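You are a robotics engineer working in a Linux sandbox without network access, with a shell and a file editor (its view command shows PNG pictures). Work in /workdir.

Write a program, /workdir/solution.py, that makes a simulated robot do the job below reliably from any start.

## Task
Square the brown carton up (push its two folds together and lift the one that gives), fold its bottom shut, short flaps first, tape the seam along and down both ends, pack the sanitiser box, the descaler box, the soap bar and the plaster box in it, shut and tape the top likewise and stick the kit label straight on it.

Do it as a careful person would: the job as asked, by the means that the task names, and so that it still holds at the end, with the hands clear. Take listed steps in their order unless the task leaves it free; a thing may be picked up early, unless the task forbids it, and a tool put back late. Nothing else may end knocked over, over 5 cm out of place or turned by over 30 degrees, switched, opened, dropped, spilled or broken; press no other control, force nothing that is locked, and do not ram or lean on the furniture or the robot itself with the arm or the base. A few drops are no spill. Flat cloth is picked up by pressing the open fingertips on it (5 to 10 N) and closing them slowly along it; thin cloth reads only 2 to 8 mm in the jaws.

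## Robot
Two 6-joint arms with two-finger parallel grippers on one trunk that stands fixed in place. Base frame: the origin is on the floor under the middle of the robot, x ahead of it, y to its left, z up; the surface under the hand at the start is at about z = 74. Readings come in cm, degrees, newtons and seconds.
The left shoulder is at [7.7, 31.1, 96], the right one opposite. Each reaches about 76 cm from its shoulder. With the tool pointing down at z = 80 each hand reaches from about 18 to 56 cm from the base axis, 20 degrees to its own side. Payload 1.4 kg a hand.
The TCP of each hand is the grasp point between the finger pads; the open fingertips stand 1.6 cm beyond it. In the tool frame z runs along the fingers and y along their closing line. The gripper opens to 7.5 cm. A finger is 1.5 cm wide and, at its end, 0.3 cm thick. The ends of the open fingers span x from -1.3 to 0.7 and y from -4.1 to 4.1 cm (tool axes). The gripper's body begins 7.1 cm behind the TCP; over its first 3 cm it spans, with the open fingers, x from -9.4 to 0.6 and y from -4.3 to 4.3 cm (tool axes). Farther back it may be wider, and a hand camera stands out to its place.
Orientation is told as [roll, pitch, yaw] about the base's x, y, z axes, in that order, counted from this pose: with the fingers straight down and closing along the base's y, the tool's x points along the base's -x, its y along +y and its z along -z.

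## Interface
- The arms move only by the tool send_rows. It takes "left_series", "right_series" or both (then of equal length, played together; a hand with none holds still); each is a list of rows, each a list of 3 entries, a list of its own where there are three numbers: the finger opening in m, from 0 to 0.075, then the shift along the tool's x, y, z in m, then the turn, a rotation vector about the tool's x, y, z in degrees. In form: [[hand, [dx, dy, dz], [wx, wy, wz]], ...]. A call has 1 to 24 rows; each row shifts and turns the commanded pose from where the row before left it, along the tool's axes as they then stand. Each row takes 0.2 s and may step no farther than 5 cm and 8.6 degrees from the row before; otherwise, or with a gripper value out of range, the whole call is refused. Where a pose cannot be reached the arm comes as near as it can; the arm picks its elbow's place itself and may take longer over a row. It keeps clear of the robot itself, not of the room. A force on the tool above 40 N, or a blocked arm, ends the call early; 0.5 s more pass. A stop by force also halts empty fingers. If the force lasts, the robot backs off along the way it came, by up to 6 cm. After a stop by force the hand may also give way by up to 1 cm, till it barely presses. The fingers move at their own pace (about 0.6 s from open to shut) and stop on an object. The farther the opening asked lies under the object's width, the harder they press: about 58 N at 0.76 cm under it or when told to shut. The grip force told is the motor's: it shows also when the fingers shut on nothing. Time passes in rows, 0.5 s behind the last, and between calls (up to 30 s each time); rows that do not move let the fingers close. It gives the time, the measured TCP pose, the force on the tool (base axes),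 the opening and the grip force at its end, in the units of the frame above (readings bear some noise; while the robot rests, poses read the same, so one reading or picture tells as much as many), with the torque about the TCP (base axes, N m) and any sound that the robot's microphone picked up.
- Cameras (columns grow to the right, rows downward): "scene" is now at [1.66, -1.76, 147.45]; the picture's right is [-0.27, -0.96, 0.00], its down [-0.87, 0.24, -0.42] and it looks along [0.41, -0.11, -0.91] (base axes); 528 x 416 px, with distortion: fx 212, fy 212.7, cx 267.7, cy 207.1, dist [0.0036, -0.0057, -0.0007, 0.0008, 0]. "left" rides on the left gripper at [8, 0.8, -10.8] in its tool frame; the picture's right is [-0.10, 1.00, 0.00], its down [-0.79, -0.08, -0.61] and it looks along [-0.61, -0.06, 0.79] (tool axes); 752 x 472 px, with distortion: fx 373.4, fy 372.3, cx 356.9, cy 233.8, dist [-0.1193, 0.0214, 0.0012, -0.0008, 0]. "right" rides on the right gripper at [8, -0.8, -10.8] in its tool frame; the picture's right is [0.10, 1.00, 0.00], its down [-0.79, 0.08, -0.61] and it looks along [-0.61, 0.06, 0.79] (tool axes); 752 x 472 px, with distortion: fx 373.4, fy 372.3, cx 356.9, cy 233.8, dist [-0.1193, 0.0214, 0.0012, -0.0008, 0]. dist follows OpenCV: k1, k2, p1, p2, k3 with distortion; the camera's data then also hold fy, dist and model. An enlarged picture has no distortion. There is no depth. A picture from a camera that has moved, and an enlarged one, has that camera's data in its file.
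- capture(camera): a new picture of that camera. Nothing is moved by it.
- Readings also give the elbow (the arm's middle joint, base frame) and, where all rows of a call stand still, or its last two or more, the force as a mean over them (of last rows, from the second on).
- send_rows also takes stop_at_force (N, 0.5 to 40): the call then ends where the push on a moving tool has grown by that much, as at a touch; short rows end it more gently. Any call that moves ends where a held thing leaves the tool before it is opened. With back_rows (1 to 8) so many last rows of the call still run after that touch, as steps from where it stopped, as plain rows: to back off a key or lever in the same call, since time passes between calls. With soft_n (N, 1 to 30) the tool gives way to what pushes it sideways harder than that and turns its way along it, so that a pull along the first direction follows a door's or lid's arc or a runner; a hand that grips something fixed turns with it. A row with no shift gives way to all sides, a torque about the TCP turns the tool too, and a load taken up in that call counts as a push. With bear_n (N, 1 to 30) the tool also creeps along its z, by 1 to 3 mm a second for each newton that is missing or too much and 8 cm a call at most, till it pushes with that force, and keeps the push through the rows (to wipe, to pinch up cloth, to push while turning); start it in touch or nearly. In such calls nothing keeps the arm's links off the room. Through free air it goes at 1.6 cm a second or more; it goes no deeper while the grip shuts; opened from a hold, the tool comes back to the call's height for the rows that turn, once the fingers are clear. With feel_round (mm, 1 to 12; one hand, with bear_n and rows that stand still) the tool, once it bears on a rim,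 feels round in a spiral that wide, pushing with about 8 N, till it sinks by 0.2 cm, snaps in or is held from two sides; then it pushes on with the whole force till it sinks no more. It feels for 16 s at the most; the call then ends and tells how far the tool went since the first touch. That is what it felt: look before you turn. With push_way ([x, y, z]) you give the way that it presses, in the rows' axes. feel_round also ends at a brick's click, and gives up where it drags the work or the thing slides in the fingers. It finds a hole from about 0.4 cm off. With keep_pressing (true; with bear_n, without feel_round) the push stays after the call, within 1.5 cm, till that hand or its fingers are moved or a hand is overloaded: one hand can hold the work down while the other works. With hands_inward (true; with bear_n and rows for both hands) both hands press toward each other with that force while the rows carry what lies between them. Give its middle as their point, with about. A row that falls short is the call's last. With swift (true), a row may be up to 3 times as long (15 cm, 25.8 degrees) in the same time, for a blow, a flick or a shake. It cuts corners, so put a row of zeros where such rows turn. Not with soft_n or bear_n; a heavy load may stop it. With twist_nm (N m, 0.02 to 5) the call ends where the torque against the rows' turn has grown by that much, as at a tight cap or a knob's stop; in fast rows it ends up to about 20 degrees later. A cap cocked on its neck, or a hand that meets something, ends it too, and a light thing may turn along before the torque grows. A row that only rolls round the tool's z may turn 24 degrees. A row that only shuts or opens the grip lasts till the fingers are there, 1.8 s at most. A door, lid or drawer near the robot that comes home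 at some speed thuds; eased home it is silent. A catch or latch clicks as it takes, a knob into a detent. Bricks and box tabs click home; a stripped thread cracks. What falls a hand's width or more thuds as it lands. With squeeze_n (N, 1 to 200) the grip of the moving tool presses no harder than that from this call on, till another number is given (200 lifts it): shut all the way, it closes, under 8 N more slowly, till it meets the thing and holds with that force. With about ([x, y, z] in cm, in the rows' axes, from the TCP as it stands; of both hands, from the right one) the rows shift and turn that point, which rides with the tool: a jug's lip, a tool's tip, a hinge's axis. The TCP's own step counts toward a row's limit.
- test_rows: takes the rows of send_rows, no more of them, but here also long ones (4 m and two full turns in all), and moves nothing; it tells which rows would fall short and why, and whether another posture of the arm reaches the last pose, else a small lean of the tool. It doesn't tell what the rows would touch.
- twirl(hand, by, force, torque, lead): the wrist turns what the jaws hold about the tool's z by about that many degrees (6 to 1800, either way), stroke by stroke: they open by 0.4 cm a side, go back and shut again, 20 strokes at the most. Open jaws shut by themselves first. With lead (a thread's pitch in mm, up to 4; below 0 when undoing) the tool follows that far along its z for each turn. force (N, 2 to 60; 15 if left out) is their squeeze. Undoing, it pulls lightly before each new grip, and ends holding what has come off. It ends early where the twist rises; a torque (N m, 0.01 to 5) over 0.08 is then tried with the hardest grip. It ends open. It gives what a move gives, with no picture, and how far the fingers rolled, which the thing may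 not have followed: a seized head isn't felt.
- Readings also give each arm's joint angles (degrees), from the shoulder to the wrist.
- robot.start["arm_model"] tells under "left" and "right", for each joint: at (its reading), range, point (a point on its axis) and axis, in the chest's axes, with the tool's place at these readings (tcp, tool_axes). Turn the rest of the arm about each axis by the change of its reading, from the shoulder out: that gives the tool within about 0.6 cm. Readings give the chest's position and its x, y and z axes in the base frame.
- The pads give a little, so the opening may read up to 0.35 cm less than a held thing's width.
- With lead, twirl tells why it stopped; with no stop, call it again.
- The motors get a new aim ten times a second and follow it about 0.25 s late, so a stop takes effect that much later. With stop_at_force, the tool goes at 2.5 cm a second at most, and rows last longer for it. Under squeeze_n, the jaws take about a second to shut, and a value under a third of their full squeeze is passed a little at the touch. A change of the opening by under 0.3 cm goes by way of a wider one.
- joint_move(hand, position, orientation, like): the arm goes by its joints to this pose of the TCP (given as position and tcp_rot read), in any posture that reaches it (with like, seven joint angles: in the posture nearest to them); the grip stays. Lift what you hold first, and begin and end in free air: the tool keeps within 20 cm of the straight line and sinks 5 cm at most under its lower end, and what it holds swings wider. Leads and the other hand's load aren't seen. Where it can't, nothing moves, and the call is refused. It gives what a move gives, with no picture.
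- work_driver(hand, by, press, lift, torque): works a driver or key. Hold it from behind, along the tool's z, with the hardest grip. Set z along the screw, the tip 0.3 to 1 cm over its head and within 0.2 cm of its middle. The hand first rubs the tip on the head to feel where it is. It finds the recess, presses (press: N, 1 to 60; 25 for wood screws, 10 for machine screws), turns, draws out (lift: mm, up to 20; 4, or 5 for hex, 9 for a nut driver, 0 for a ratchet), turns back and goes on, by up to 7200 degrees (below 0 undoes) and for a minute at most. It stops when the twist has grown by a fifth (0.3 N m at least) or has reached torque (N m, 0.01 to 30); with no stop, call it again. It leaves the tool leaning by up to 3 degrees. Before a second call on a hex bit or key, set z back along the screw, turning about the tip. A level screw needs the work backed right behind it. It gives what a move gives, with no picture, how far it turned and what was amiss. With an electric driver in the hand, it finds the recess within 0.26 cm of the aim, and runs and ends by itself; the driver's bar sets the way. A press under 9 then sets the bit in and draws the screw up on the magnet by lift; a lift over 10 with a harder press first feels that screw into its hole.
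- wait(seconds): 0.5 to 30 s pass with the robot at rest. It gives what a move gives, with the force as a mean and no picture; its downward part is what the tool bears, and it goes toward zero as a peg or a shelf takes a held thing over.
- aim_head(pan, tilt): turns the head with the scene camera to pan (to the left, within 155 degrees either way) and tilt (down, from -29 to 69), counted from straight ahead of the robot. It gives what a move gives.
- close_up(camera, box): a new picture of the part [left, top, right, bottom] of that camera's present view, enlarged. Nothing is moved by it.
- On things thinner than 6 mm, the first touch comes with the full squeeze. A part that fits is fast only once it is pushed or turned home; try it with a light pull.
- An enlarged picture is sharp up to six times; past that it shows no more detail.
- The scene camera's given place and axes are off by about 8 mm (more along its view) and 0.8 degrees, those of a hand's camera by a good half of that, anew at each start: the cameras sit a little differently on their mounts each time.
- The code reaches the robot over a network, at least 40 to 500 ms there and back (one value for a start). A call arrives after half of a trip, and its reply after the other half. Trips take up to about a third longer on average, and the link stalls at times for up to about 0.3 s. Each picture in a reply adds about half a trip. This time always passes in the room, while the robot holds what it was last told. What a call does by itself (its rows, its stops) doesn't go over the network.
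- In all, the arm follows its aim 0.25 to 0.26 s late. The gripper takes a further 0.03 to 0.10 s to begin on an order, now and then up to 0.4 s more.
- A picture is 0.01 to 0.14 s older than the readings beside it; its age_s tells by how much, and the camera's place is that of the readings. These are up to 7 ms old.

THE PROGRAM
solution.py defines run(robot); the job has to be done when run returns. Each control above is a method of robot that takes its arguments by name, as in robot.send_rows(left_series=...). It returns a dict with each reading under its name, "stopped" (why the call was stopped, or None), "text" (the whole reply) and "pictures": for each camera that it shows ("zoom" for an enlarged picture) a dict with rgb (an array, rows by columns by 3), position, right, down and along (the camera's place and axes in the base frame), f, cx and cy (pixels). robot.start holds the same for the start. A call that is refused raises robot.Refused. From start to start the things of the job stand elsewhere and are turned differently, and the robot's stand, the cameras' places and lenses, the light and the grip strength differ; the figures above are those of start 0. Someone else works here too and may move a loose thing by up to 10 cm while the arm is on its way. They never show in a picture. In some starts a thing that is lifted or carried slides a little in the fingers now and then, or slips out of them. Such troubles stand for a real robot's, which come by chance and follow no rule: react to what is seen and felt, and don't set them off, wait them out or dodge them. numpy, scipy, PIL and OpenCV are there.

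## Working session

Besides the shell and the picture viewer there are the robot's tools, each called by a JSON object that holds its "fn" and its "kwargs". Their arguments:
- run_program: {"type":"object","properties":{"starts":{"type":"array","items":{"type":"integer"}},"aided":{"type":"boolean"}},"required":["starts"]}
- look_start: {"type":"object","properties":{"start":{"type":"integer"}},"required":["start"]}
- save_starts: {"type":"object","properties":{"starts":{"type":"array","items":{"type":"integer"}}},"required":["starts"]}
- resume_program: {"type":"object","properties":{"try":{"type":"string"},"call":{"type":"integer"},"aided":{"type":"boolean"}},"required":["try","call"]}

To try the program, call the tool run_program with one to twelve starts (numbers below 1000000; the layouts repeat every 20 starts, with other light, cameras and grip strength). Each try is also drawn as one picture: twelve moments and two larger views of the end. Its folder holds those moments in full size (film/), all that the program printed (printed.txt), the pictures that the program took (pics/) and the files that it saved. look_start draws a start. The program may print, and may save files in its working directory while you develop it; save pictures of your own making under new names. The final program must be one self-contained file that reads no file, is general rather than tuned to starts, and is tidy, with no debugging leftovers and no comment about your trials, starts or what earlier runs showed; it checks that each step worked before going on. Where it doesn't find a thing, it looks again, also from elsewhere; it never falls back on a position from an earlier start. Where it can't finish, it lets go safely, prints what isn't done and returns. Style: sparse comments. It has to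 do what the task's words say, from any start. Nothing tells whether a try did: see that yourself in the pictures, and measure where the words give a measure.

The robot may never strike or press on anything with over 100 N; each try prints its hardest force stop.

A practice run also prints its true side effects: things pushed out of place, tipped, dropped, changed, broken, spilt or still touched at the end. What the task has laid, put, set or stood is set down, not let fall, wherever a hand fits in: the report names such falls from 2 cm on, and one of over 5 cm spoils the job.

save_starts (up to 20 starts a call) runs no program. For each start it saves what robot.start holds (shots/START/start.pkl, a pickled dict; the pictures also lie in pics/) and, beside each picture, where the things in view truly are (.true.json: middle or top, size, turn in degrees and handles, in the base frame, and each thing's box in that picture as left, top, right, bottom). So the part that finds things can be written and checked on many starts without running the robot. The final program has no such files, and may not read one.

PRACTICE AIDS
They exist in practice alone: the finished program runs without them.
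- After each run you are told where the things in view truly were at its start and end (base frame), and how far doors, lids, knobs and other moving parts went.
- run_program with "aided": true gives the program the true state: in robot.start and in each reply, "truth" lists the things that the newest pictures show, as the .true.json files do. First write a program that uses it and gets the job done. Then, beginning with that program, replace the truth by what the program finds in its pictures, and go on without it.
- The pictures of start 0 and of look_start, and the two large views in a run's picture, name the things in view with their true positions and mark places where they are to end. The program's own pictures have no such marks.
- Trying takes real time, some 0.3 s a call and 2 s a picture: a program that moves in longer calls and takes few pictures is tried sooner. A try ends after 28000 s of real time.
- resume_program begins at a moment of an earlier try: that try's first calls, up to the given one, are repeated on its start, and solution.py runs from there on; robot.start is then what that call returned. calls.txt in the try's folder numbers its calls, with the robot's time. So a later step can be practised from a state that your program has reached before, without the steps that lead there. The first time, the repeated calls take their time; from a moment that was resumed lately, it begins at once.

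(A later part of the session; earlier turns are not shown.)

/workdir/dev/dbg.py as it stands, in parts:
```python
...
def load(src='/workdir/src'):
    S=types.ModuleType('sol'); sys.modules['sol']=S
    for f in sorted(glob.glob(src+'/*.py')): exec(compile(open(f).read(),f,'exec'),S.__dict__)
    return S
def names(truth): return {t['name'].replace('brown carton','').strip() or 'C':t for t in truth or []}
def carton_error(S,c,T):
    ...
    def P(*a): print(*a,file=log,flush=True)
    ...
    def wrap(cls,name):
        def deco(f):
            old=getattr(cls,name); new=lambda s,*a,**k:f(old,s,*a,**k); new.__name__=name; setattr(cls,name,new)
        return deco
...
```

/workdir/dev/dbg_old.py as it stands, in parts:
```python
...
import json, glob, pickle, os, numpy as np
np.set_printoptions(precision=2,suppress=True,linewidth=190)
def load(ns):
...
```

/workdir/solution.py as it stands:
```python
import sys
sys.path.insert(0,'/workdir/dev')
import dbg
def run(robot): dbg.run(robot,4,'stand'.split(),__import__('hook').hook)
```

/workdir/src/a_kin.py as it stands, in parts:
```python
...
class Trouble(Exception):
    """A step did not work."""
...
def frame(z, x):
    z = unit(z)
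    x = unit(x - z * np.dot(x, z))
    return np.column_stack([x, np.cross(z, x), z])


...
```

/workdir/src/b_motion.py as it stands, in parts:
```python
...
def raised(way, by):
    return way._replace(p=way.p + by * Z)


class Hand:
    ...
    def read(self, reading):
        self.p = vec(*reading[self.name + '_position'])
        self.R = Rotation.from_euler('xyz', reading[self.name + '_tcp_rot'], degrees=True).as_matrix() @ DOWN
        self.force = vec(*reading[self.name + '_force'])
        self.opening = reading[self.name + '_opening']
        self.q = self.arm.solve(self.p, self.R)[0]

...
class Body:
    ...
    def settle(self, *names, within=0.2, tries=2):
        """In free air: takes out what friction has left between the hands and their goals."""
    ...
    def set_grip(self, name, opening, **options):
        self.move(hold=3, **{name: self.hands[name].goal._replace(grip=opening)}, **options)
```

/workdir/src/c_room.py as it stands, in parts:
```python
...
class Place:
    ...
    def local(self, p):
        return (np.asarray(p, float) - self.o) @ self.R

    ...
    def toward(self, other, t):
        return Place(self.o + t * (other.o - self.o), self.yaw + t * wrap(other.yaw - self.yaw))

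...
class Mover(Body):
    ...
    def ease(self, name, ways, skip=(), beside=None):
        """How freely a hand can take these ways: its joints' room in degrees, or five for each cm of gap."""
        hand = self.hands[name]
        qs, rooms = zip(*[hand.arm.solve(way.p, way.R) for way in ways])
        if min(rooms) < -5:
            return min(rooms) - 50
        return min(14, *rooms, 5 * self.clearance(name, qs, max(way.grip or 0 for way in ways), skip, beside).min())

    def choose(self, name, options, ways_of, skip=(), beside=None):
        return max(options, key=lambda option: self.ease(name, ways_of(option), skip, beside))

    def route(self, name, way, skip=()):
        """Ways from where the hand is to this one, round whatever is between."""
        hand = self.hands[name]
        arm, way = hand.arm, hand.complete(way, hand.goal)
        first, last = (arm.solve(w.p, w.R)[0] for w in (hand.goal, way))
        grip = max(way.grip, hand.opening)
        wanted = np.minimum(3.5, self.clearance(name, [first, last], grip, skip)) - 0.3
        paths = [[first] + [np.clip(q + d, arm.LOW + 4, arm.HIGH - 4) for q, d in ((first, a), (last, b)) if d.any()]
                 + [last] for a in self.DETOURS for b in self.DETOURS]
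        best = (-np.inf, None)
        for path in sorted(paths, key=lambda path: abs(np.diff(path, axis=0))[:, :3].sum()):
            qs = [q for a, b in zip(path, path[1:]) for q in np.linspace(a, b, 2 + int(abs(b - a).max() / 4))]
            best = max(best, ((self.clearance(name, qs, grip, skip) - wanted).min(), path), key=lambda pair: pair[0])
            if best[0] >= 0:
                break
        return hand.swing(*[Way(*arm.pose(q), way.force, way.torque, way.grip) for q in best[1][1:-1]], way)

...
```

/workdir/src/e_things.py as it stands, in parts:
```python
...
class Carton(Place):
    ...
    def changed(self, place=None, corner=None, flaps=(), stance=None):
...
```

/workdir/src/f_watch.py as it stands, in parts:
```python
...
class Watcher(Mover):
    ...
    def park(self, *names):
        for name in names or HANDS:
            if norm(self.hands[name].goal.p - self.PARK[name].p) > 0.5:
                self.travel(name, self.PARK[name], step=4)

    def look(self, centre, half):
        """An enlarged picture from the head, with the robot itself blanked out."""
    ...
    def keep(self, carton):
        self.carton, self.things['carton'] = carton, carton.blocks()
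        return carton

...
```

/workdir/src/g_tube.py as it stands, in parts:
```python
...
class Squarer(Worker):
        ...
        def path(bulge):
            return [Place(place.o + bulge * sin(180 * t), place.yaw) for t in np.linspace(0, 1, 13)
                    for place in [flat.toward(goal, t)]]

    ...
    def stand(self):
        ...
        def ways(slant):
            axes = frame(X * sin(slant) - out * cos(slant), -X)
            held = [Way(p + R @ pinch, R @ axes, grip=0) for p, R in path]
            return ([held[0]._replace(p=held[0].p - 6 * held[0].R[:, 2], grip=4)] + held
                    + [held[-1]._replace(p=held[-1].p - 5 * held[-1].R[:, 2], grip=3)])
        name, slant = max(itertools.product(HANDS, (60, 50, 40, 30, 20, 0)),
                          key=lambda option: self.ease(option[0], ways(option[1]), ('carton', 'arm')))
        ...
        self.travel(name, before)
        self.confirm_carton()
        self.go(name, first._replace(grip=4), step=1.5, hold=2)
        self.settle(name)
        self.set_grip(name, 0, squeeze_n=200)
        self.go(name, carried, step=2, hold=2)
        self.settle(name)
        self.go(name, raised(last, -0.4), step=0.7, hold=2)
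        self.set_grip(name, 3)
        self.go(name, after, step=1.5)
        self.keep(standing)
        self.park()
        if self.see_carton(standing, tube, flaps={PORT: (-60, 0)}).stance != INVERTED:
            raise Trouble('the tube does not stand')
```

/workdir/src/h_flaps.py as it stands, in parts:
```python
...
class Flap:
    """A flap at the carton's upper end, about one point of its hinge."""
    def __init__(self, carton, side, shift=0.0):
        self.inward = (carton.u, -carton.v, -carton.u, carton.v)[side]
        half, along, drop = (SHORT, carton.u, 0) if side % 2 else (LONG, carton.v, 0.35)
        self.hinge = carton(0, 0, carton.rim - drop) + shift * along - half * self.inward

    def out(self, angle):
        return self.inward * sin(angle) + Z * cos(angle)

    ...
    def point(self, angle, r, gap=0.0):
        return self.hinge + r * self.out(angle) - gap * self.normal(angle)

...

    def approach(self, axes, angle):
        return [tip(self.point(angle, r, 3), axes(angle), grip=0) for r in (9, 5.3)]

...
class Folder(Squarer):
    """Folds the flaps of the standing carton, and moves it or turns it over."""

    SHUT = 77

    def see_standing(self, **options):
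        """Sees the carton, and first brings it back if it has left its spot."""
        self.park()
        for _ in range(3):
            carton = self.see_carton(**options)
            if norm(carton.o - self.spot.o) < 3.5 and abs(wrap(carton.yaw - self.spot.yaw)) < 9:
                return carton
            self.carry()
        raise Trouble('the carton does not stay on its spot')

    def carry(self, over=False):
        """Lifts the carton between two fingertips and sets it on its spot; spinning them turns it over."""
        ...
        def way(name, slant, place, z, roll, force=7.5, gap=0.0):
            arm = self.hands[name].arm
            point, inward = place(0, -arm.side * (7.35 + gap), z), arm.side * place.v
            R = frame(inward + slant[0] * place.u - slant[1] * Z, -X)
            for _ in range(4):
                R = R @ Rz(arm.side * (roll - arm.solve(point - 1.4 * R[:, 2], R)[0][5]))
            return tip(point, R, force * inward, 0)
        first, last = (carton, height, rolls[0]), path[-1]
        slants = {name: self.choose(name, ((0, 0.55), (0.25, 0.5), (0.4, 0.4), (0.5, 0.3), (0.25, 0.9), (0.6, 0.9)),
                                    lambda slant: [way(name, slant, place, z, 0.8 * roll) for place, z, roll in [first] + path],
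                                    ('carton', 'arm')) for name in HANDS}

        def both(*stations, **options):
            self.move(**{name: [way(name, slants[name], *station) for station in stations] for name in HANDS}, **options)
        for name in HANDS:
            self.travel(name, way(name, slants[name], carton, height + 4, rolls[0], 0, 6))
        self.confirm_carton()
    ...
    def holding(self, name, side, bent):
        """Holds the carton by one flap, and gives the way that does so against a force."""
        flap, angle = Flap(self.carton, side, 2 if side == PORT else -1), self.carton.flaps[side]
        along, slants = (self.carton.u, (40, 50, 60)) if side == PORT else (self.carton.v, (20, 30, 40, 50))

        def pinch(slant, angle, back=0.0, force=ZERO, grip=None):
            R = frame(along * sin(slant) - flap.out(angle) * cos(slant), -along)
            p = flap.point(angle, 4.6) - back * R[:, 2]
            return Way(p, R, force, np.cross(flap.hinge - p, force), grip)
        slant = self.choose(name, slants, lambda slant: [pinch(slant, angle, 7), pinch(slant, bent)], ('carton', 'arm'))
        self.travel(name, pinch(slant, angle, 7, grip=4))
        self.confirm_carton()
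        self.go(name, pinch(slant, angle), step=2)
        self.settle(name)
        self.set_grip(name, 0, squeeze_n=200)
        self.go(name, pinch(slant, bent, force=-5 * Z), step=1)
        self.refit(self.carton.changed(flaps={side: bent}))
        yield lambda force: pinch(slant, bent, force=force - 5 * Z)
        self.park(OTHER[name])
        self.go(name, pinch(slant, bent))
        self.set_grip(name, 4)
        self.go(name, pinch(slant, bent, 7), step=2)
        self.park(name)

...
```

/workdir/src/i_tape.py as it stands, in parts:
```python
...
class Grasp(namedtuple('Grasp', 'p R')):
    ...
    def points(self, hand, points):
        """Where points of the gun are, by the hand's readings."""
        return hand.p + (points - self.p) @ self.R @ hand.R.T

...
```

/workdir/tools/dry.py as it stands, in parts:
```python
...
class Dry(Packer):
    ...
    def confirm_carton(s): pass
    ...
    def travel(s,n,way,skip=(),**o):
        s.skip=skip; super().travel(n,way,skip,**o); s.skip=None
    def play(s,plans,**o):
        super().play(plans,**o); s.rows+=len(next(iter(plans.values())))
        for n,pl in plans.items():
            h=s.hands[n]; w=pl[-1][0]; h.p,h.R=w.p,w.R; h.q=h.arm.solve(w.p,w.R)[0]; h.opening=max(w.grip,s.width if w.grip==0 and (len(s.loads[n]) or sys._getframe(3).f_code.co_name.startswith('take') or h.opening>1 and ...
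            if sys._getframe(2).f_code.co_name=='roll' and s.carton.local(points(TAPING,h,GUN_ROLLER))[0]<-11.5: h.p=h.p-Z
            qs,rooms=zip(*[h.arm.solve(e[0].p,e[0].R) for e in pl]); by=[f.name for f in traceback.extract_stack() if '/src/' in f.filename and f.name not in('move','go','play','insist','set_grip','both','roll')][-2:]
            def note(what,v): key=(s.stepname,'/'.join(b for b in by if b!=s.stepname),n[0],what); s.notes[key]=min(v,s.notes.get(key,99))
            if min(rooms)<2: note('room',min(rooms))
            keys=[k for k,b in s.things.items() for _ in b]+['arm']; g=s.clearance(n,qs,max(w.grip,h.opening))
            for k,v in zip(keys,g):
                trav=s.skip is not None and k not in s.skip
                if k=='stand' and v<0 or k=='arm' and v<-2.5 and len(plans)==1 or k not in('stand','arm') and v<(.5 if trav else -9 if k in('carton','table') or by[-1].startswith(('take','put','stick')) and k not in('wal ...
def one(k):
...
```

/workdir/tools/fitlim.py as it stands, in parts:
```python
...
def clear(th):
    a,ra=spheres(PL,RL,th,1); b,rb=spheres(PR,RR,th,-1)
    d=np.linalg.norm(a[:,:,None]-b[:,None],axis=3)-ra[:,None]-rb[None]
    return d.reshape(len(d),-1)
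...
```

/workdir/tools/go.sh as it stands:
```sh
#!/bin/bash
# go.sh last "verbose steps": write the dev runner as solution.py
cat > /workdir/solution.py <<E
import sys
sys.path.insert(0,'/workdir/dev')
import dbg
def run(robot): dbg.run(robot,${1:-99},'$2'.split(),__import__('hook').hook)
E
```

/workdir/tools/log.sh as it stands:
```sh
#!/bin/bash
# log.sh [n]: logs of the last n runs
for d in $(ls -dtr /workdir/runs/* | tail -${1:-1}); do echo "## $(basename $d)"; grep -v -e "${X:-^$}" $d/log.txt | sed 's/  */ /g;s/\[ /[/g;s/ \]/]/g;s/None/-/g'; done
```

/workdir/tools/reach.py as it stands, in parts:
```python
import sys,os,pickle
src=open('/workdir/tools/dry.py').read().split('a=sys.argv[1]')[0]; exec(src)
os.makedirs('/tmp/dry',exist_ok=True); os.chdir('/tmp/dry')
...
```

```bash
cd /workdir; python - <<'EOF'
import re
s=open('src/g_tube.py').read()
s=s.replace("""            return ([held[0]._replace(p=held[0].p - 6 * held[0].R[:, 2], grip=4)] + held
                    + [held[-1]._replace(p=held[-1].p - 5 * held[-1].R[:, 2], grip=3)])
""","""            clear = [Way(p + R @ (pinch + 3.5 * out - 5 * axes[:, 2]), R @ axes, grip=4) for p, R in (path[0], path[-1])]
            return clear[:1] + held + clear[1:]
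""")
s=s.replace("""        self.set_grip(name, 3)
        self.go(name, after""","""        self.set_grip(name, 4)
        self.go(name, after""")
open('src/g_tube.py','w').write(s)

s=open('src/h_flaps.py').read()
s=s.replace("""        half, along, drop = (SHORT, carton.u, 0) if side % 2 else (LONG, carton.v, 0.35)
        self.hinge = carton(0, 0, carton.rim - drop) + shift * along - half * self.inward
""","""        half, self.along, drop = (SHORT, carton.u, 0) if side % 2 else (LONG, carton.v, 0.35)
        self.hinge = carton(0, 0, carton.rim - drop) + shift * self.along - half * self.inward
""")
s=s.replace("""    def approach(self, axes, angle):""","""    def pinch(self, slant, angle, back=0.0, force=ZERO, grip=None, facing=1):
        R = frame(self.along * sin(slant) - self.out(angle) * cos(slant), -facing * self.along)
        p = self.point(angle, 4.6 + back / 3) - back * R[:, 2]
        return Way(p, R, force, np.cross(self.hinge - p, force), grip)

    def approach(self, axes, angle):""")
a=s.index("        along, slants = (self.carton.u"); b=s.index("        slant = self.choose(name, slants")
s=s[:a]+"        pinch, slants = flap.pinch, (40, 50, 60) if side == PORT else (20, 30, 40, 50)\n"+s[b:]
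s=s.replace("""            self.carry()
        raise Trouble('the carton does not stay on its spot')
""","""            upright = [side for side in (PORT, FAR, STARBOARD) if abs(carton.flaps[side]) < 35]
            self.drag(upright) if upright else self.carry()
        raise Trouble('the carton does not stay on its spot')

    def drag(self, sides):
        \"\"\"Slides the carton onto its spot by one of these flaps.\"\"\"
        carton = self.carton

        def ways(side, slant, facing):
            flaps = [Flap(carton.changed(carton.toward(self.spot, t)), side) for t in (0, 0, 0.25, 0.5, 0.75, 1, 1)]
            return [flap.pinch(slant, carton.flaps[side], back, grip=grip, facing=facing)
                    for flap, back, grip in zip(flaps, (7, 0, 0, 0, 0, 0, 7), (4, 4, 0, 0, 0, 0, 4))]
        name, *grasp = max(itertools.product(HANDS, sides, (0, 20, -20, 40, -40, 55), (1, -1)),
                           key=lambda option: self.ease(option[0], ways(*option[1:]), ('carton', 'arm')))
        before, first, *carried, after = ways(*grasp)
        self.travel(name, before)
        self.confirm_carton()
        self.go(name, first, step=2)
        self.settle(name)
        self.set_grip(name, 0, squeeze_n=200)
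        self.go(name, [raised(way, 0.4) for way in carried], step=1.2, hold=2)
        self.set_grip(name, 4)
        self.go(name, after, step=2)
        self.keep(carton.changed(self.spot))
        self.park(name)
""")
s=s.replace("((0, 0.55), (0.25, 0.5), (0.4, 0.4), (0.5, 0.3), (0.25, 0.9), (0.6, 0.9))","self.SLANTS")
s=s.replace("""    SHUT = 77
""","""    SHUT = 77
    SLANTS = (0, 0.55), (0.25, 0.5), (0.4, 0.4), (0.5, 0.3), (0.25, 0.9), (0.8, 0.6), (0.8, 1.2), (1.4, 1.4)
""")
open('src/h_flaps.py','w').write(s)
s=open('src/c_room.py').read()
s=s.replace("2 + int(abs(b - a).max() / 4))]","2 + int(abs(b - a).max() / 3))]")
open('src/c_room.py','w').write(s)
s=open('tools/dry.py').read()
s=s.replace("v<(.5 if trav else","v<((1.5 if k=='carton' else .5) if trav else")
open('tools/dry.py','w').write(s)
EOF
python tools/dry.py 2
```

```text
2 spot [ 43. -18.] -25 slides 0 [] rows 4351 33s guessed ['red tape gun']
     crack travel l room -0.1; crack l room 0.3; square l stand -1.9; square park/travel l stand -0.4; splay fold/travel l room 1.7; start_near_flap fold/travel l stand -2.9; start_near_flap fold/travel l carton 0.1; start_near_flap fold l stand -2.4
```

```bash
cd /workdir; python - <<'EOF'
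s=open('src/h_flaps.py').read()
s=s.replace("            self.drag(upright) if upright else self.carry()\n","            if upright:\n                self.drag(upright)\n            else:\n                self.carry()\n")
open('src/h_flaps.py','w').write(s)
EOF
sed -i 's/^np.set_printoptions(precision=2,suppress=True,linewidth=190)//' dev/dbg_old.py; sed -i '2a import warnings; warnings.simplefilter("ignore",UserWarning)' dev/dbg.py
cat > dev/hook.py <<'EOF'
import numpy as np
def hook(S,G,P,wrap):
    def gun(s,grasp,tag):
        t=G.T.get('red tape gun')
        if not t: return P('   gun',tag,'unseen')
        est=grasp.points(s.right,np.array([[0,0,0],[9.4,1.7,0]])); c=s.carton
        d=[c.R.T@(np.array(p)-e) for p,e in zip((t['handles'][0],t['centre']),est)]
        P('   gun',tag,'err handle',d[0],'centre',d[1],'roller b',round(d[0][1]+(d[1][1]-d[0][1])*23.3/9.4,1),t['yaw'],t['tilt'])
    @wrap(S.Taper,'sight_gun')
    def _(old,s,grasp,*a,**k):
        s.look(grasp.points(s.right,S.vec(12,0,0)),S.vec(12,12,8)); gun(s,grasp,f'#{G.k} before'); g=old(s,grasp,*a,**k)
        if g is not grasp: gun(s,g,'after')
        G.grasp=g; return g
    @wrap(S.Body,'move')
    def _(old,s,*a,**k):
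        import sys
        old(s,*a,**k)
        if sys._getframe(2).f_code.co_name=='roll' and getattr(S,'ROLL',1):
            import dbg
            c=s.carton; h=s.right; g=G.grasp; goal=h.goal.p+(S.GUN_ROLLER-g.p)@g.R@h.goal.R.T; t=G.T.get('red tape gun'); tb=''
            if t: a0,a1=c.local(t['handles'][0]),c.local(t['centre']); tb=round(a0[1]+(a1[1]-a0[1])*23.3/9.4,1)
            P('    roll',c.local(goal)[::2]-(0,c.top),'is',c.local(g.points(h,S.GUN_ROLLER))-(0,0,c.top),'true b',tb,'carton',dbg.carton_error(S,c,G.T)[0])
EOF
tools/go.sh 99 ""
```

```text
(no output)
```

{"fn": "resume_program", "kwargs": {"try": "095_start2", "call": 66, "aided": true}}

```text
start 2: the program ran to its end; ended at 830 s after 314 calls; force stops 0; side effects: none; picture: runs/098_start2/film.png
truly, at the start (base frame, cm): brown carton middle [46.9, -7.4, 74.2], turned -81.0 degrees; sanitiser box middle [36.3, 16.4, 76.6], turned 75.0 degrees; brown carton inside top [42.5, -8.2, 81.3], turned -81.0 degrees; descaler box middle [38.9, 28.1, 76.3], turned 80.0 degrees; soap bar middle [44.5, 14.5, 76.1], turned 75.0 degrees; plaster box middle [47.1, 26.3, 76.2], turned 80.0 degrees; kit label middle [57.5, 16.2, 81.5], turned -77.0 degrees; brown carton left bottom flap middle [38.2, -5.8, 74.8], turned to 0.0 degrees (shut 90.0, open 0.0); brown carton front bottom flap middle [38.4, -8.9, 74.2], turned to 0.0 degrees (shut 90.0, open 0.0); brown carton left wall middle [46.4, -4.5, 74.8], turned to 2.0 degrees (shut 90.0, open 0.0); brown carton back bottom flap middle [40.7, -22.7, 75.1], turned to 0.0 degrees (shut 90.0, open 0.0); brown carton back wall middle [49.2, -21.2, 75.1], turned to 178.0 degrees (shut 90.0, open 0.0); brown carton left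 top flap middle [54.5, -3.1, 74.8], turned to 0.0 degrees (shut 90.0, open 0.0); stores board middle [41.7, 21.3, 74.4], turned 77.0 degrees; brown carton front top flap middle [55.4, -6.0, 74.2], turned to 0.0 degrees (shut 90.0, open 0.0); brown carton back top flap middle [57.7, -19.8, 75.1], turned to 0.0 degrees (shut 90.0, open 0.0)
truly, at the end (base frame, cm): brown carton middle [34.4, -19.2, 84.4], turned 58.0 degrees; sanitiser box middle [36.3, 16.4, 76.6], turned 75.0 degrees; brown carton inside top [34.3, -10.8, 84.2], turned 58.0 degrees; descaler box middle [38.9, 28.1, 76.3], turned 80.0 degrees; soap bar middle [44.5, 14.5, 76.1], turned 75.0 degrees; plaster box middle [47.1, 26.3, 76.2], turned 80.0 degrees; kit label middle [57.5, 16.2, 81.5], turned -77.0 degrees; red tape gun middle [39.8, -51.3, 76.9], turned 25.0 degrees; brown carton front top flap middle [41.7, -23.7, 84.4], turned to 1.4 degrees (shut 90.0, open 0.0); brown carton right top flap middle [45.3, -17.2, 94.4], turned to 1.6 degrees (shut 90.0, open 0.0); brown carton right wall middle [38.3, -12.9, 94.5], turned to 88.6 degrees (shut 90.0, open 0.0); brown carton front bottom flap middle [31.9, -13.5, 84.3], turned to 90.1 degrees (shut 90.0, open 0.0); brown carton right bottom flap middle [34.3, -10.4, 91.0], turned to 89.8 degrees (shut 90.0, open 0.0); stores board middle [41.7, 21.3, 74.4], turned 77.0 degrees; brown carton back bottom flap middle [35.7, -7.4, 84.4], turned to 89.9 degrees (shut 90.0, open 0.0)
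truly, parts that move: brown carton left bottom flap turns from 90 (shut) to 0 (open) degrees: 0 at the start, 0 to 137.6 on the way, 89.8 at the end; brown carton front bottom flap turns from 90 (shut) to 0 (open) degrees: 0 at the start, -0.6 to 90.3 on the way, 90.1 at the end; brown carton left wall turns from 90 (shut) to 0 (open) degrees: 2 at the start, 2 to 89.9 on the way, 88.6 at the end; brown carton back bottom flap turns from 90 (shut) to 0 (open) degrees: 0 at the start, -30.6 to 90.3 on the way, 89.9 at the end; brown carton back wall turns from 90 (shut) to 0 (open) degrees: 178 at the start, 89.2 to 178 on the way, 91.4 at the end; brown carton left top flap turns from 90 (shut) to 0 (open) degrees: 0 at the start, 0 to 0.2 on the way, 0.2 at the end; brown carton front top flap turns from 90 (shut) to 0 (open) degrees: 0 at the start, -1.4 to 13.8 on the way, 1.4 at the end; brown carton back top flap turns from 90 (shut) to 0 (open) degrees: 0 at the start, -2 to 14.3 on the way, 1.4 at the end
turn over, try 1: the carton has not turned over
splay, try 1: the left hand cannot reach [ 42. -15.  92.]
splay, try 2: the left hand cannot reach [ 41. -14.  92.]
splay, try 3: the left hand cannot reach [ 40. -13.  92.]
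```

```bash
cd /workdir; tools/log.sh
```

```text
## 098_start2
resumed /workdir/runs/095_start2/states.pkl 4
== 4 stand call 66 t 0
 see#1 lyi [47 -8 -80 90 0 -24 0 0] m=0.95 err [0.1 0. -0.2] 0.1 - [-, -23, -1, -]
 see#3 inv [43 -19 -23 85 0 -22 0 0] m=0.97 err [0.1 -0. -0.1] -0.3 86.2 [0, -, -1, 0]
== 5 start_near_flap call 84 t 190
 see#4 inv [43 -19 -23 86 -2 -22 1 0] m=0.97 err [-0. 0. -0.1] 0.0 86.2 [0, -, -1, 0]
 refit#6 inv [43 -19 -22 88 -2 -22 0 0] m=0.97 err [-0. -0. -0.1] -0.0 88.6 [0, -24, 1, 0]
 press l 134 r 5.3 f 4.5 [-0. -0.2 -0.1] 1.2413758350570419 87.6 [138, -24, 0, 0]
 see#7 inv [43 -19 -20 87 83 -22 2 0] m=0.98 err [-0. -0. -0.1] 0.1 87.3 [81, -, 0, 0]
== 6 shut_short_flaps call 114 t 252
 see#8 inv [43 -19 -20 87 82 -21 2 0] m=0.98 err [0. -0. -0.1] -0.1 87.3 [81, -, 0, 0]
 refit#10 inv [43 -20 -19 87 82 -30 2 0] m=0.98 err [-0.1 0. 0.1] -0.4 87.2 [81, -29, 0, 0]
 press r 138 r 5.7 f 8.1 [-0.5 -0.1 -0.1] -0.9326491627048767 86.0 [136, -30, 0, 0]
 press r 146 r 6.5 f 6.9 [-0.2 -0.2 -0.1] -1.4698170735728695 90.8 [82, -30, 147, 0]
 see#11 inv [43 -20 -20 89 83 -22 89 0] m=0.97 err [0.1 0. -0.1] 0.1 89.7 [82, -, 89, 0]
== 7 bend_long_flap left call 158 t 352
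 see#12 inv [43 -20 -20 89 83 -23 89 1] m=0.97 err [0.1 0.1 -0.1] 0.0 89.7 [82, -, 89, 0]
 press l 89 r 4.7 f 6.5 [0.2 -0.1 -0.1] 4.763695846799251 87.3 [90, 90, 90, 0]
 see#14 inv [43 -21 -15 87 83 50 89 -1] m=0.96 err [0.1 -0. -0.1] 1.0 87.2 [85, 51, 89, 0]
== 8 bend_long_flap right call 177 t 393
 see#15 inv [43 -21 -15 87 83 50 89 0] m=0.96 err [0.1 -0. -0.1] 0.9 87.2 [85, 51, 89, 0]
 see#17 inv [42 -18 -24 86 83 50 89 0] m=0.96 err [0.1 0. -0.1] 0.4 87.2 [85, 50, 89, 0]
 press r 92 r 4.9 f 6.5 [0.5 0.2 -0.1] 1.4165219069123154 88.9 [90, 49, 90, 90]
 see#19 inv [43 -17 -23 88 83 48 89 51] m=0.97 err [0. 0.1 -0.1] -0.1 88.6 [88, 49, 89, 51]
== 9 tape call 206 t 452
 tape gun#20 [38.6 -47.2] 7 err [-0.3 -0.2] 1
 tape gun#22 [31.9 -56.6] 20 err [-0.2 -0.3] 0
 see#23 inv [43 -17 -23 88 83 48 89 50] m=0.97 err [0. 0.1 -0.1] 0.1 88.6 [88, 49, 89, 51]
 gun #26 before err handle [-0.2 -0.2 0.4] centre [-0.2 -0. 0.5] roller b 0.2 -16.0 92
 roll [13. -4.2] is [12.8 0.2 -4.4] true b 0.3 carton [0.1 -0.1 -0.1]
 roll [11.7 -4.2] is [11.5 -0.1 -4.2] true b -0.3 carton [0.1 -0.1 -0.1]
 roll [11.5 -4.2] is [11.5 -0.1 -4.2] true b -0.2 carton [0.1 -0.1 -0.1]
 252 heard: rip
 roll [11.5 -2.5] is [11.2 -0.3 -2.3] true b -0.3 carton [0.1 -0.1 -0.1]
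 253 heard: rip
 roll [11.5 -0.5] is [11.2 -0.3 -0.5] true b -0.4 carton [0.1 -0.1 -0.1]
 254 heard: rip
 roll [11.2 2.] is [5.5 0.3 1.2] true b 0.6 carton [0.1 -0.1 -0.1]
 255 heard: rip
 roll [5.5 1.3] is [4.9 -0.1 0.8] true b 0.3 carton [0.1 -0.1 -0.1]
 roll [6.7 0.8] is [5.9 0.1 0.7] true b 0.4 carton [0.1 -0.1 -0.1]
 259 heard: rip, rip, rip
 roll [-1.8 0.7] is [-1.9 0. 0.9] true b 0.5 carton [0.1 -0.1 -0.1]
 260 heard: rip, rip
 roll [-7.8 0.7] is [-7.9 0.3 0.9] true b 0.6 carton [0.1 -0.1 -0.1]
 261 heard: rip
 roll [-8.5 0.9] is [-8.6 0.1 1.] true b 0.5 carton [0.1 -0.1 -0.1]
 roll [-9.2 0.9] is [-9.2 -0.1 1.] true b 0.4 carton [0.1 -0.1 -0.1]
 roll [-9.9 0.9] is [-10.3 -0. 0.8] true b 0.5 carton [0.1 -0.1 -0.1]
 roll [-10.6 0.9] is [-12.6 -1.4 -1.9] true b -0.4 carton [0.1 -0.2 -0.1]
 roll [-12.1 -1.6] is [-11.3 -0.8 -1.3] true b -0.2 carton [0.1 -0.2 -0.1]
 roll [-12.1 -5.1] is [-11.3 -0.5 -4.3] true b 0.1 carton [0.1 -0.2 -0.1]
 267 heard: rip, snap
 roll [-12.1 -5.1] is [-10.8 -0.2 -4.2] true b 0.3 carton [0.6 -0.1 -0.1]
 roll [-14.1 -4.1] is [-14.7 0.5 -4.] true b 1.0 carton [0.6 -0.1 -0.1]
 roll [-15.1 5.] is [-15.4 0.5 4.8] true b 1.2 carton [0.6 -0.1 -0.1]
 see#27 inv [43 -18 -22 89 90 90 90 90] m=0.97 err [-0. 0.1 -0.1] 0.4 88.6 [90, 90, 90, 90]
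== 10 turn_over call 283 t 626
 see#28 inv [43 -18 -22 90 90 90 90 90] m=0.97 err [-0. 0.1 -0.1] 0.5 88.6 [90, 90, 90, 90]
 see#29 inv [43 -18 -22 90 90 90 90 90] m=0.97 err [-0. 0.1 -0.1] 0.5 88.6 [90, 90, 90, 90]
 see#31 inv [43 -18 -27 90 90 90 90 90] m=0.95 err [1.5 -0.3 3.6] 88.6 [0, -, 90, -]
!! turn over, try 1: the carton has not turned over
 see#32 inv [43 -18 -27 90 90 90 90 90] m=0.95 err [1.6 -0.3 3.6] 88.6 [0, -, 90, -]
 see#33 inv [43 -18 -27 90 90 90 90 90] m=0.95 err [1.6 -0.3 3.6] 88.6 [0, -, 90, -]
 see#35 upr [46 -19 -27 89 0 0 0 0] m=0.94 err [-2. 0.1 4.3] -89.6 - [90, 90, -, 90]
== 11 splay call 336 t 755
 see#36 upr [46 -19 -27 89 27 0 2 0] m=0.91 err [-2.1 0.1 4.3] -89.7 - [90, 90, -, 90]
 refit#38 upr [45 -18 -28 89 27 0 0 0] m=0.91 err [0.1 -0. 4.3] -88.6 88.6 [90, 1, -, 90]
!! splay, try 1: the left hand cannot reach [42. -15. 92.]
 see#39 upr [45 -18 -28 90 27 0 3 0] m=0.91 err [-2.1 0. 4.3] -88.6 - [90, 90, -, 90]
 refit#41 upr [44 -17 -29 90 27 0 0 0] m=0.91 err [0. 0.1 4.3] -87.6 88.6 [90, 1, -, 90]
!! splay, try 2: the left hand cannot reach [41. -14. 92.]
 see#42 upr [44 -17 -29 89 27 0 2 0] m=0.91 err [-2. 0.2 4.3] -87.6 - [90, 90, -, 90]
 refit#44 upr [42 -16 -30 89 27 0 0 0] m=0.91 err [0.1 0. 4.3] -86.3 88.6 [90, 1, -, 90]
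!! splay, try 3: the left hand cannot reach [40. -13. 92.]
GAVE UP 'splay' failed 3 times
```

```bash
cd /workdir; ls -l --time-style=+%T runs/098_start2/pics/*.png | awk '{print $6,$7}' | sed 's/runs.*pics.//;s/_zoom.png//' | tr '\n' ' '; echo; ls -l --time-style=+%T runs/098_start2 | awk '{print $6,$7}' | tr '\n' ' '; grep close_up runs/098_start2/calls.txt | awk '{printf "%s:%s ",$1,$2}'
```

```text
00:00:00 088 00:00:00 092 00:00:00 108 00:00:00 110 00:00:00 113 00:00:00 119 00:00:00 142 00:00:00 145 00:00:00 148 00:00:00 155 00:00:00 192 00:00:00 195 00:00:00 199 00:00:00 213 00:00:00 216 00:00:00 218 00:00:00 227 00:00:00 231 00:00:00 245 00:00:00 247 00:00:00 249 00:00:00 266 00:00:00 267 00:00:00 269 00:00:00 280 00:00:00 290 00:00:00 328 00:00:00 330 00:00:00 331 00:00:00 337 00:00:00 355 00:00:00 360 00:00:00 361 00:00:00 366 00:00:00 384 00:00:00 387 00:00:00 389 00:00:00 395 00:00:00 402 00:00:00 404 00:00:00 410 00:00:00 418 00:00:00 420 00:00:00 426 
  00:00:00 calls.txt 07:37:41 film 00:00:00 film.png 07:37:02 log.txt 07:36:51 looks.pkl 07:36:51 pics 07:36:52 printed.txt 07:19:09 solution.py 07:35:20 states.pkl 5:10.2 6:10.4 8:13.6 9:13.8 11:16.6 12:16.8 15:23.1 16:23.2 17:23.4 18:25.3 19:27.5 20:28.2 21:28.8 22:29.3 23:30.0 24:30.6 27:33.7 33:51.9 44:80.9 46:83.7 53:99.9 65:141.4 67:145.4 70:158.2 83:184.8 85:190.0 87:198.0 93:204.8 113:248.5 115:252.6 118:262.5 124:269.4 157:347.3 159:351.8 163:363.1 176:389.1 178:393.2 180:399.2 189:411.9 192:423.1 205:448.2 207:452.0 209:457.2 225:479.4 226:479.9 228:487.9 238:505.5 247:531.7 282:622.9 284:625.6 285:628.3 290:644.2 307:686.0 312:691.9 313:693.9 318:709.5 335:751.2 337:755.4 339:762.5 345:768.9 352:780.0 354:787.2 360:793.7 367:805.9 369:813.0 375:819.7 
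```

```bash
cd /workdir; python tools/looks.py 098 3 26b 27b 30b 31 35b 19
```

```text
(no output)
```

View /workdir/view/a.png

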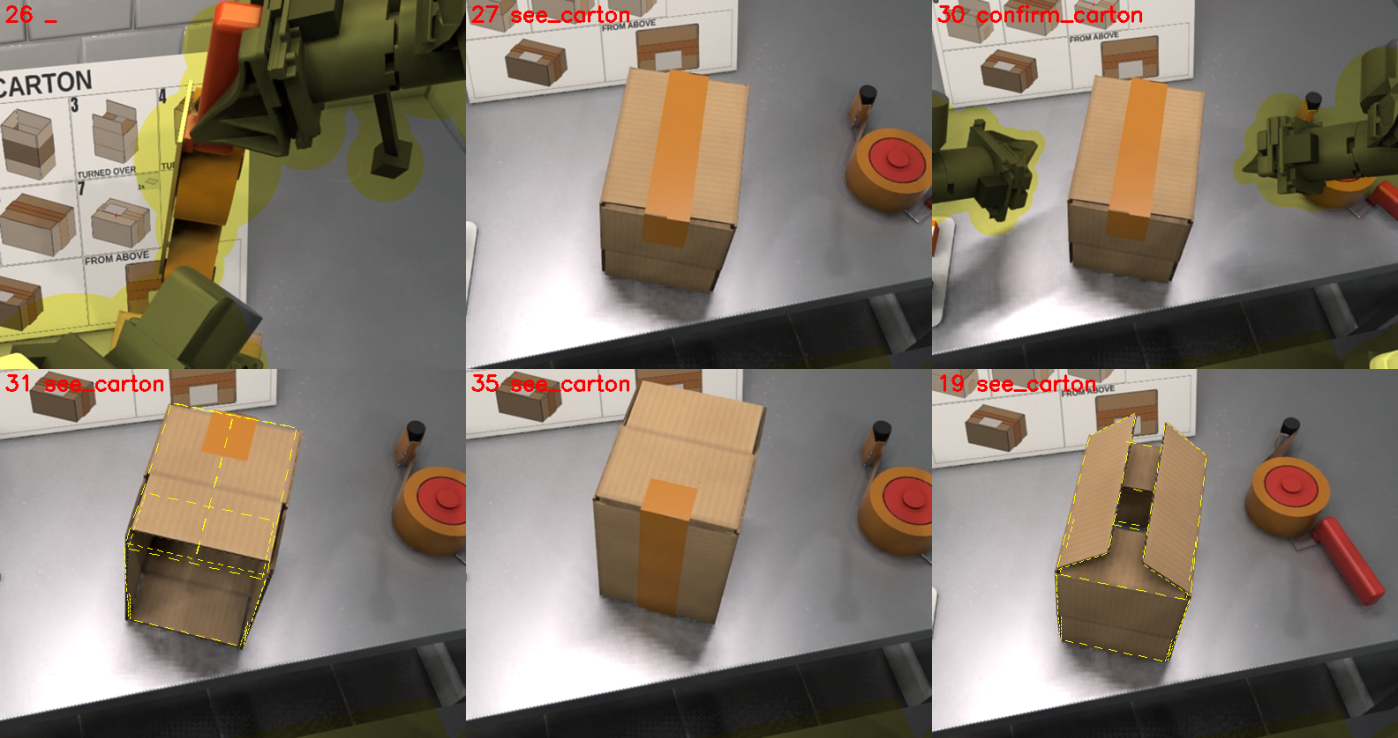

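```bash
cd /workdir
(LAST=4 python tools/dry.py 0 1 3 4 5 6 7 8 9 10 > /tmp/d1 2>&1 &  LAST=4 python tools/dry.py 11 12 13 14 15 16 17 18 19 > /tmp/d2 2>&1; wait); cat /tmp/d1 /tmp/d2 | sed "s/guessed.*/g/"
```

```text
0 spot [ 43. -18.] -25 slides 1 [([46.0, -16.0], -83.0)] rows 595 9s g
     crack travel l room 0.8; crack l room 1.2; square travel l stand -0.3; square l stand -4.0; square park/travel l stand -1.3
1 TROUBLE 2 crack the left hand cannot reach [ 30. -30.  79.] ['crack', 'lay_out', '<lambda>', 'slide', 'travel', 'travel']
1 spot [ 46. -27.] -31 slides 1 [([46.0, -18.0], -83.0)] rows 22 4s
3 TROUBLE 2 crack the left hand cannot reach [ 46. -17.  79.] ['crack', 'travel', 'travel']
3 spot [ 43. -18.] -25 slides 1 [([46.0, -18.0], -83.0)] rows 140 3s
4 spot [ 43. -18.] -25 slides 1 [([46.0, -16.0], -83.0)] rows 601 9s g
     crack travel l room 0.8; crack l room 1.2; square travel l stand -0.3; square l stand -4.0; square park/travel l stand -1.3
5 spot [ 43. -18.] -25 slides 1 [([48.0, -14.0], -83.0)] rows 618 9s
     crack slide/travel l stand -0.4; crack lay_out/slide l stand -0.4; crack lay_out/slide l feeder -0.1; crack travel l room 1.2; crack l room 1.6; square l stand -2.0; square park/travel l stand -0.5
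6 spot [ 43. -18.] -25 slides 1 [([48.0, -14.0], -83.0)] rows 586 7s g
     crack travel l room 1.2; crack l room 1.6; square l stand -2.0; square park/travel l stand -0.5
7 missing ['C', 'red tape gun']
8 spot [ 43. -18.] -25 slides 1 [([48.0, -12.0], -92.0)] rows 595 8s g
     square l stand -1.9; square park/travel l stand -0.8
9 spot [ 42. -19.] -26 slides 1 [([46.0, -16.0], -83.0)] rows 615 6s
     crack travel l room 0.8; crack l room 1.2; square travel l stand -0.3; square l stand -4.0; square park/travel l stand -1.3
10 spot [ 43. -18.] -25 slides 1 [([48.0, -12.0], -92.0)] rows 605 9s g
     square l stand -1.9; square park/travel l stand -0.8
11 spot [ 43. -18.] -25 slides 1 [([50.0, -10.0], -83.0)] rows 607 9s
12 spot [ 38. -23.] -29 slides 1 [([46.0, -16.0], -83.0)] rows 603 9s
     crack travel l room 0.8; crack l room 1.2; square travel l stand -0.3; square l stand -4.0; square park/travel l stand -1.3
13 TROUBLE 2 crack the left hand cannot reach [ 46. -17.  79.] ['crack', 'travel', 'travel']
13 spot [ 44. -22.] -28 slides 1 [([46.0, -18.0], -83.0)] rows 135 5s g
14 spot [ 43. -18.] -25 slides 1 [([48.0, -14.0], -92.0)] rows 629 10s
     crack travel l room 0.7; crack l room 1.1; square l stand -1.9; square park/travel l stand -0.7
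15 spot [ 43. -18.] -25 slides 2 [([50.0, -8.0], -83.0)] rows 703 9s
16 spot [ 42. -21.] -27 slides 1 [([50.0, -12.0], -83.0)] rows 611 7s g
     crack slide/travel l stand -0.3; crack lay_out/slide l stand -0.3; crack lay_out/slide l feeder 0.1; crack lay_out/slide l soap bar -0.1; crack travel l room 1.1; crack l room 1.4; crack l feeder 0.3
17 spot [ 42. -18.] -25 slides 1 [([48.0, -14.0], -83.0)] rows 627 7s g
     crack travel l room 1.2; crack l room 1.6; square l stand -2.0; square park/travel l stand -0.5
18 spot [ 43. -18.] -25 slides 1 [([48.0, -12.0], -92.0)] rows 605 8s g
     square l stand -1.9; square park/travel l stand -0.8
19 spot [ 43. -18.] -25 slides 2 [([48.0, -14.0], -92.0)] rows 744 8s
     crack travel l room 0.7; crack l room 1.1; square l stand -1.9; square park/travel l stand -0.7
```

```bash
cd /workdir; python - <<'EOF'
import sys,glob,json,pickle; sys.path.insert(0,'dev'); import dbg; S=dbg.load(); globals().update({k:v for k,v in S.__dict__.items() if not k.startswith('__')})
for k in range(20):
    T={}
    for f in glob.glob(f'/workdir/shots/{k}/pics/*.true.json'): T|=dbg.names(json.load(open(f))['things'])
    for f in glob.glob(f'/workdir/runs/094_start{k}/data.pkl'): T|=pickle.load(open(f,'rb'))['truth']
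    g=lambda n,f:(f(T[n]) if n in T else '-')
    print(k,'flat',g('C',lambda t:((vec(*t['centre'])+7.17*Rz(t['yaw'])@X)[:2].round().tolist(),t['yaw'])),'board',g('stores board',lambda t:(t['centre'][:2],t['yaw'])),'label',g('kit label',lambda t:(t['centre'][:2],t['yaw']+90)),'gun',g('red tape gun',lambda t:(t['handles'][0][:2],t['yaw'])))
EOF
```

```text
0 flat ([43.0, -21.0], -89.0) board ([40.0, 11.5], -93.0) label ([56.8, 11.8], -23.0) gun -
1 flat ([36.0, -35.0], -73.0) board ([26.9, -4.2], -177.0) label ([43.7, -1.6], -7.0) gun ([24.7, -62.3], 8.0)
2 flat ([48.0, -14.0], -81.0) board ([41.7, 21.3], 77.0) label ([57.5, 16.2], 13.0) gun -
3 flat ([52.0, -23.0], -108.0) board ([47.5, 12.7], 96.0) label ([63.2, 10.0], 0.0) gun ([44.6, -54.2], 0.0)
4 flat ([53.0, -26.0], -78.0) board ([44.4, 10.2], -86.0) label ([60.7, 14.7], -14.0) gun -
5 flat ([32.0, -27.0], -91.0) board ([31.7, 18.1], -87.0) label ([50.1, 8.5], -14.0) gun ([26.8, -64.4], 5.0)
6 flat ([43.0, -15.0], -70.0) board ([33.3, 17.8], -91.0) label ([54.9, 15.2], -30.0) gun -
7 flat - board - label ([48.2, 5.0], 0.0) gun -
8 flat ([43.0, -13.0], -86.0) board ([35.0, 20.7], 76.0) label ([51.8, 15.1], -7.0) gun -
9 flat ([57.0, -25.0], -66.0) board ([45.3, 8.8], -90.0) label ([61.4, 13.7], -11.0) gun ([44.7, -59.2], 1.0)
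10 flat ([43.0, -17.0], -67.0) board ([37.7, 26.2], -89.0) label ([53.1, 12.1], 21.0) gun -
11 flat ([34.0, -12.0], -119.0) board ([32.4, 35.4], 95.0) label ([49.7, 19.1], -17.0) gun ([28.4, -44.1], 3.0)
12 flat ([46.0, -30.0], -109.0) board ([45.4, 2.3], -90.0) label ([58.9, 4.6], 5.0) gun ([40.1, -63.5], 3.0)
13 flat ([43.0, -25.0], -96.0) board ([38.3, 6.9], 94.0) label ([57.6, 8.3], -19.0) gun -
14 flat ([35.0, -21.0], -75.0) board ([29.3, 18.2], -103.0) label ([49.9, 9.4], 34.0) gun ([28.4, -56.4], -1.0)
15 flat ([43.0, -9.0], 14.0) board ([33.6, 24.3], -92.0) label ([56.6, 21.0], -29.0) gun ([36.8, -48.5], 5.0)
16 flat ([35.0, -25.0], -95.0) board - label ([48.3, 1.5], -5.0) gun -
17 flat ([37.0, -23.0], -71.0) board - label ([56.4, -0.6], -8.0) gun -
18 flat ([39.0, -19.0], -125.0) board ([31.2, 25.2], 118.0) label ([48.4, 12.0], 4.0) gun -
19 flat ([39.0, -12.0], 8.0) board ([31.3, 23.5], -106.0) label ([47.7, 10.9], -9.0) gun ([31.7, -48.6], 11.0)
```

```bash
cd /workdir; tools/go.sh 0 ""; (for i in $(seq 40); do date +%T; ps -eo pcpu,etimes,args | grep -c "[r]obot_link"; sleep 10; done | paste - - > /tmp/mon.txt 2>&1 &)
```

```text
(no output)
```

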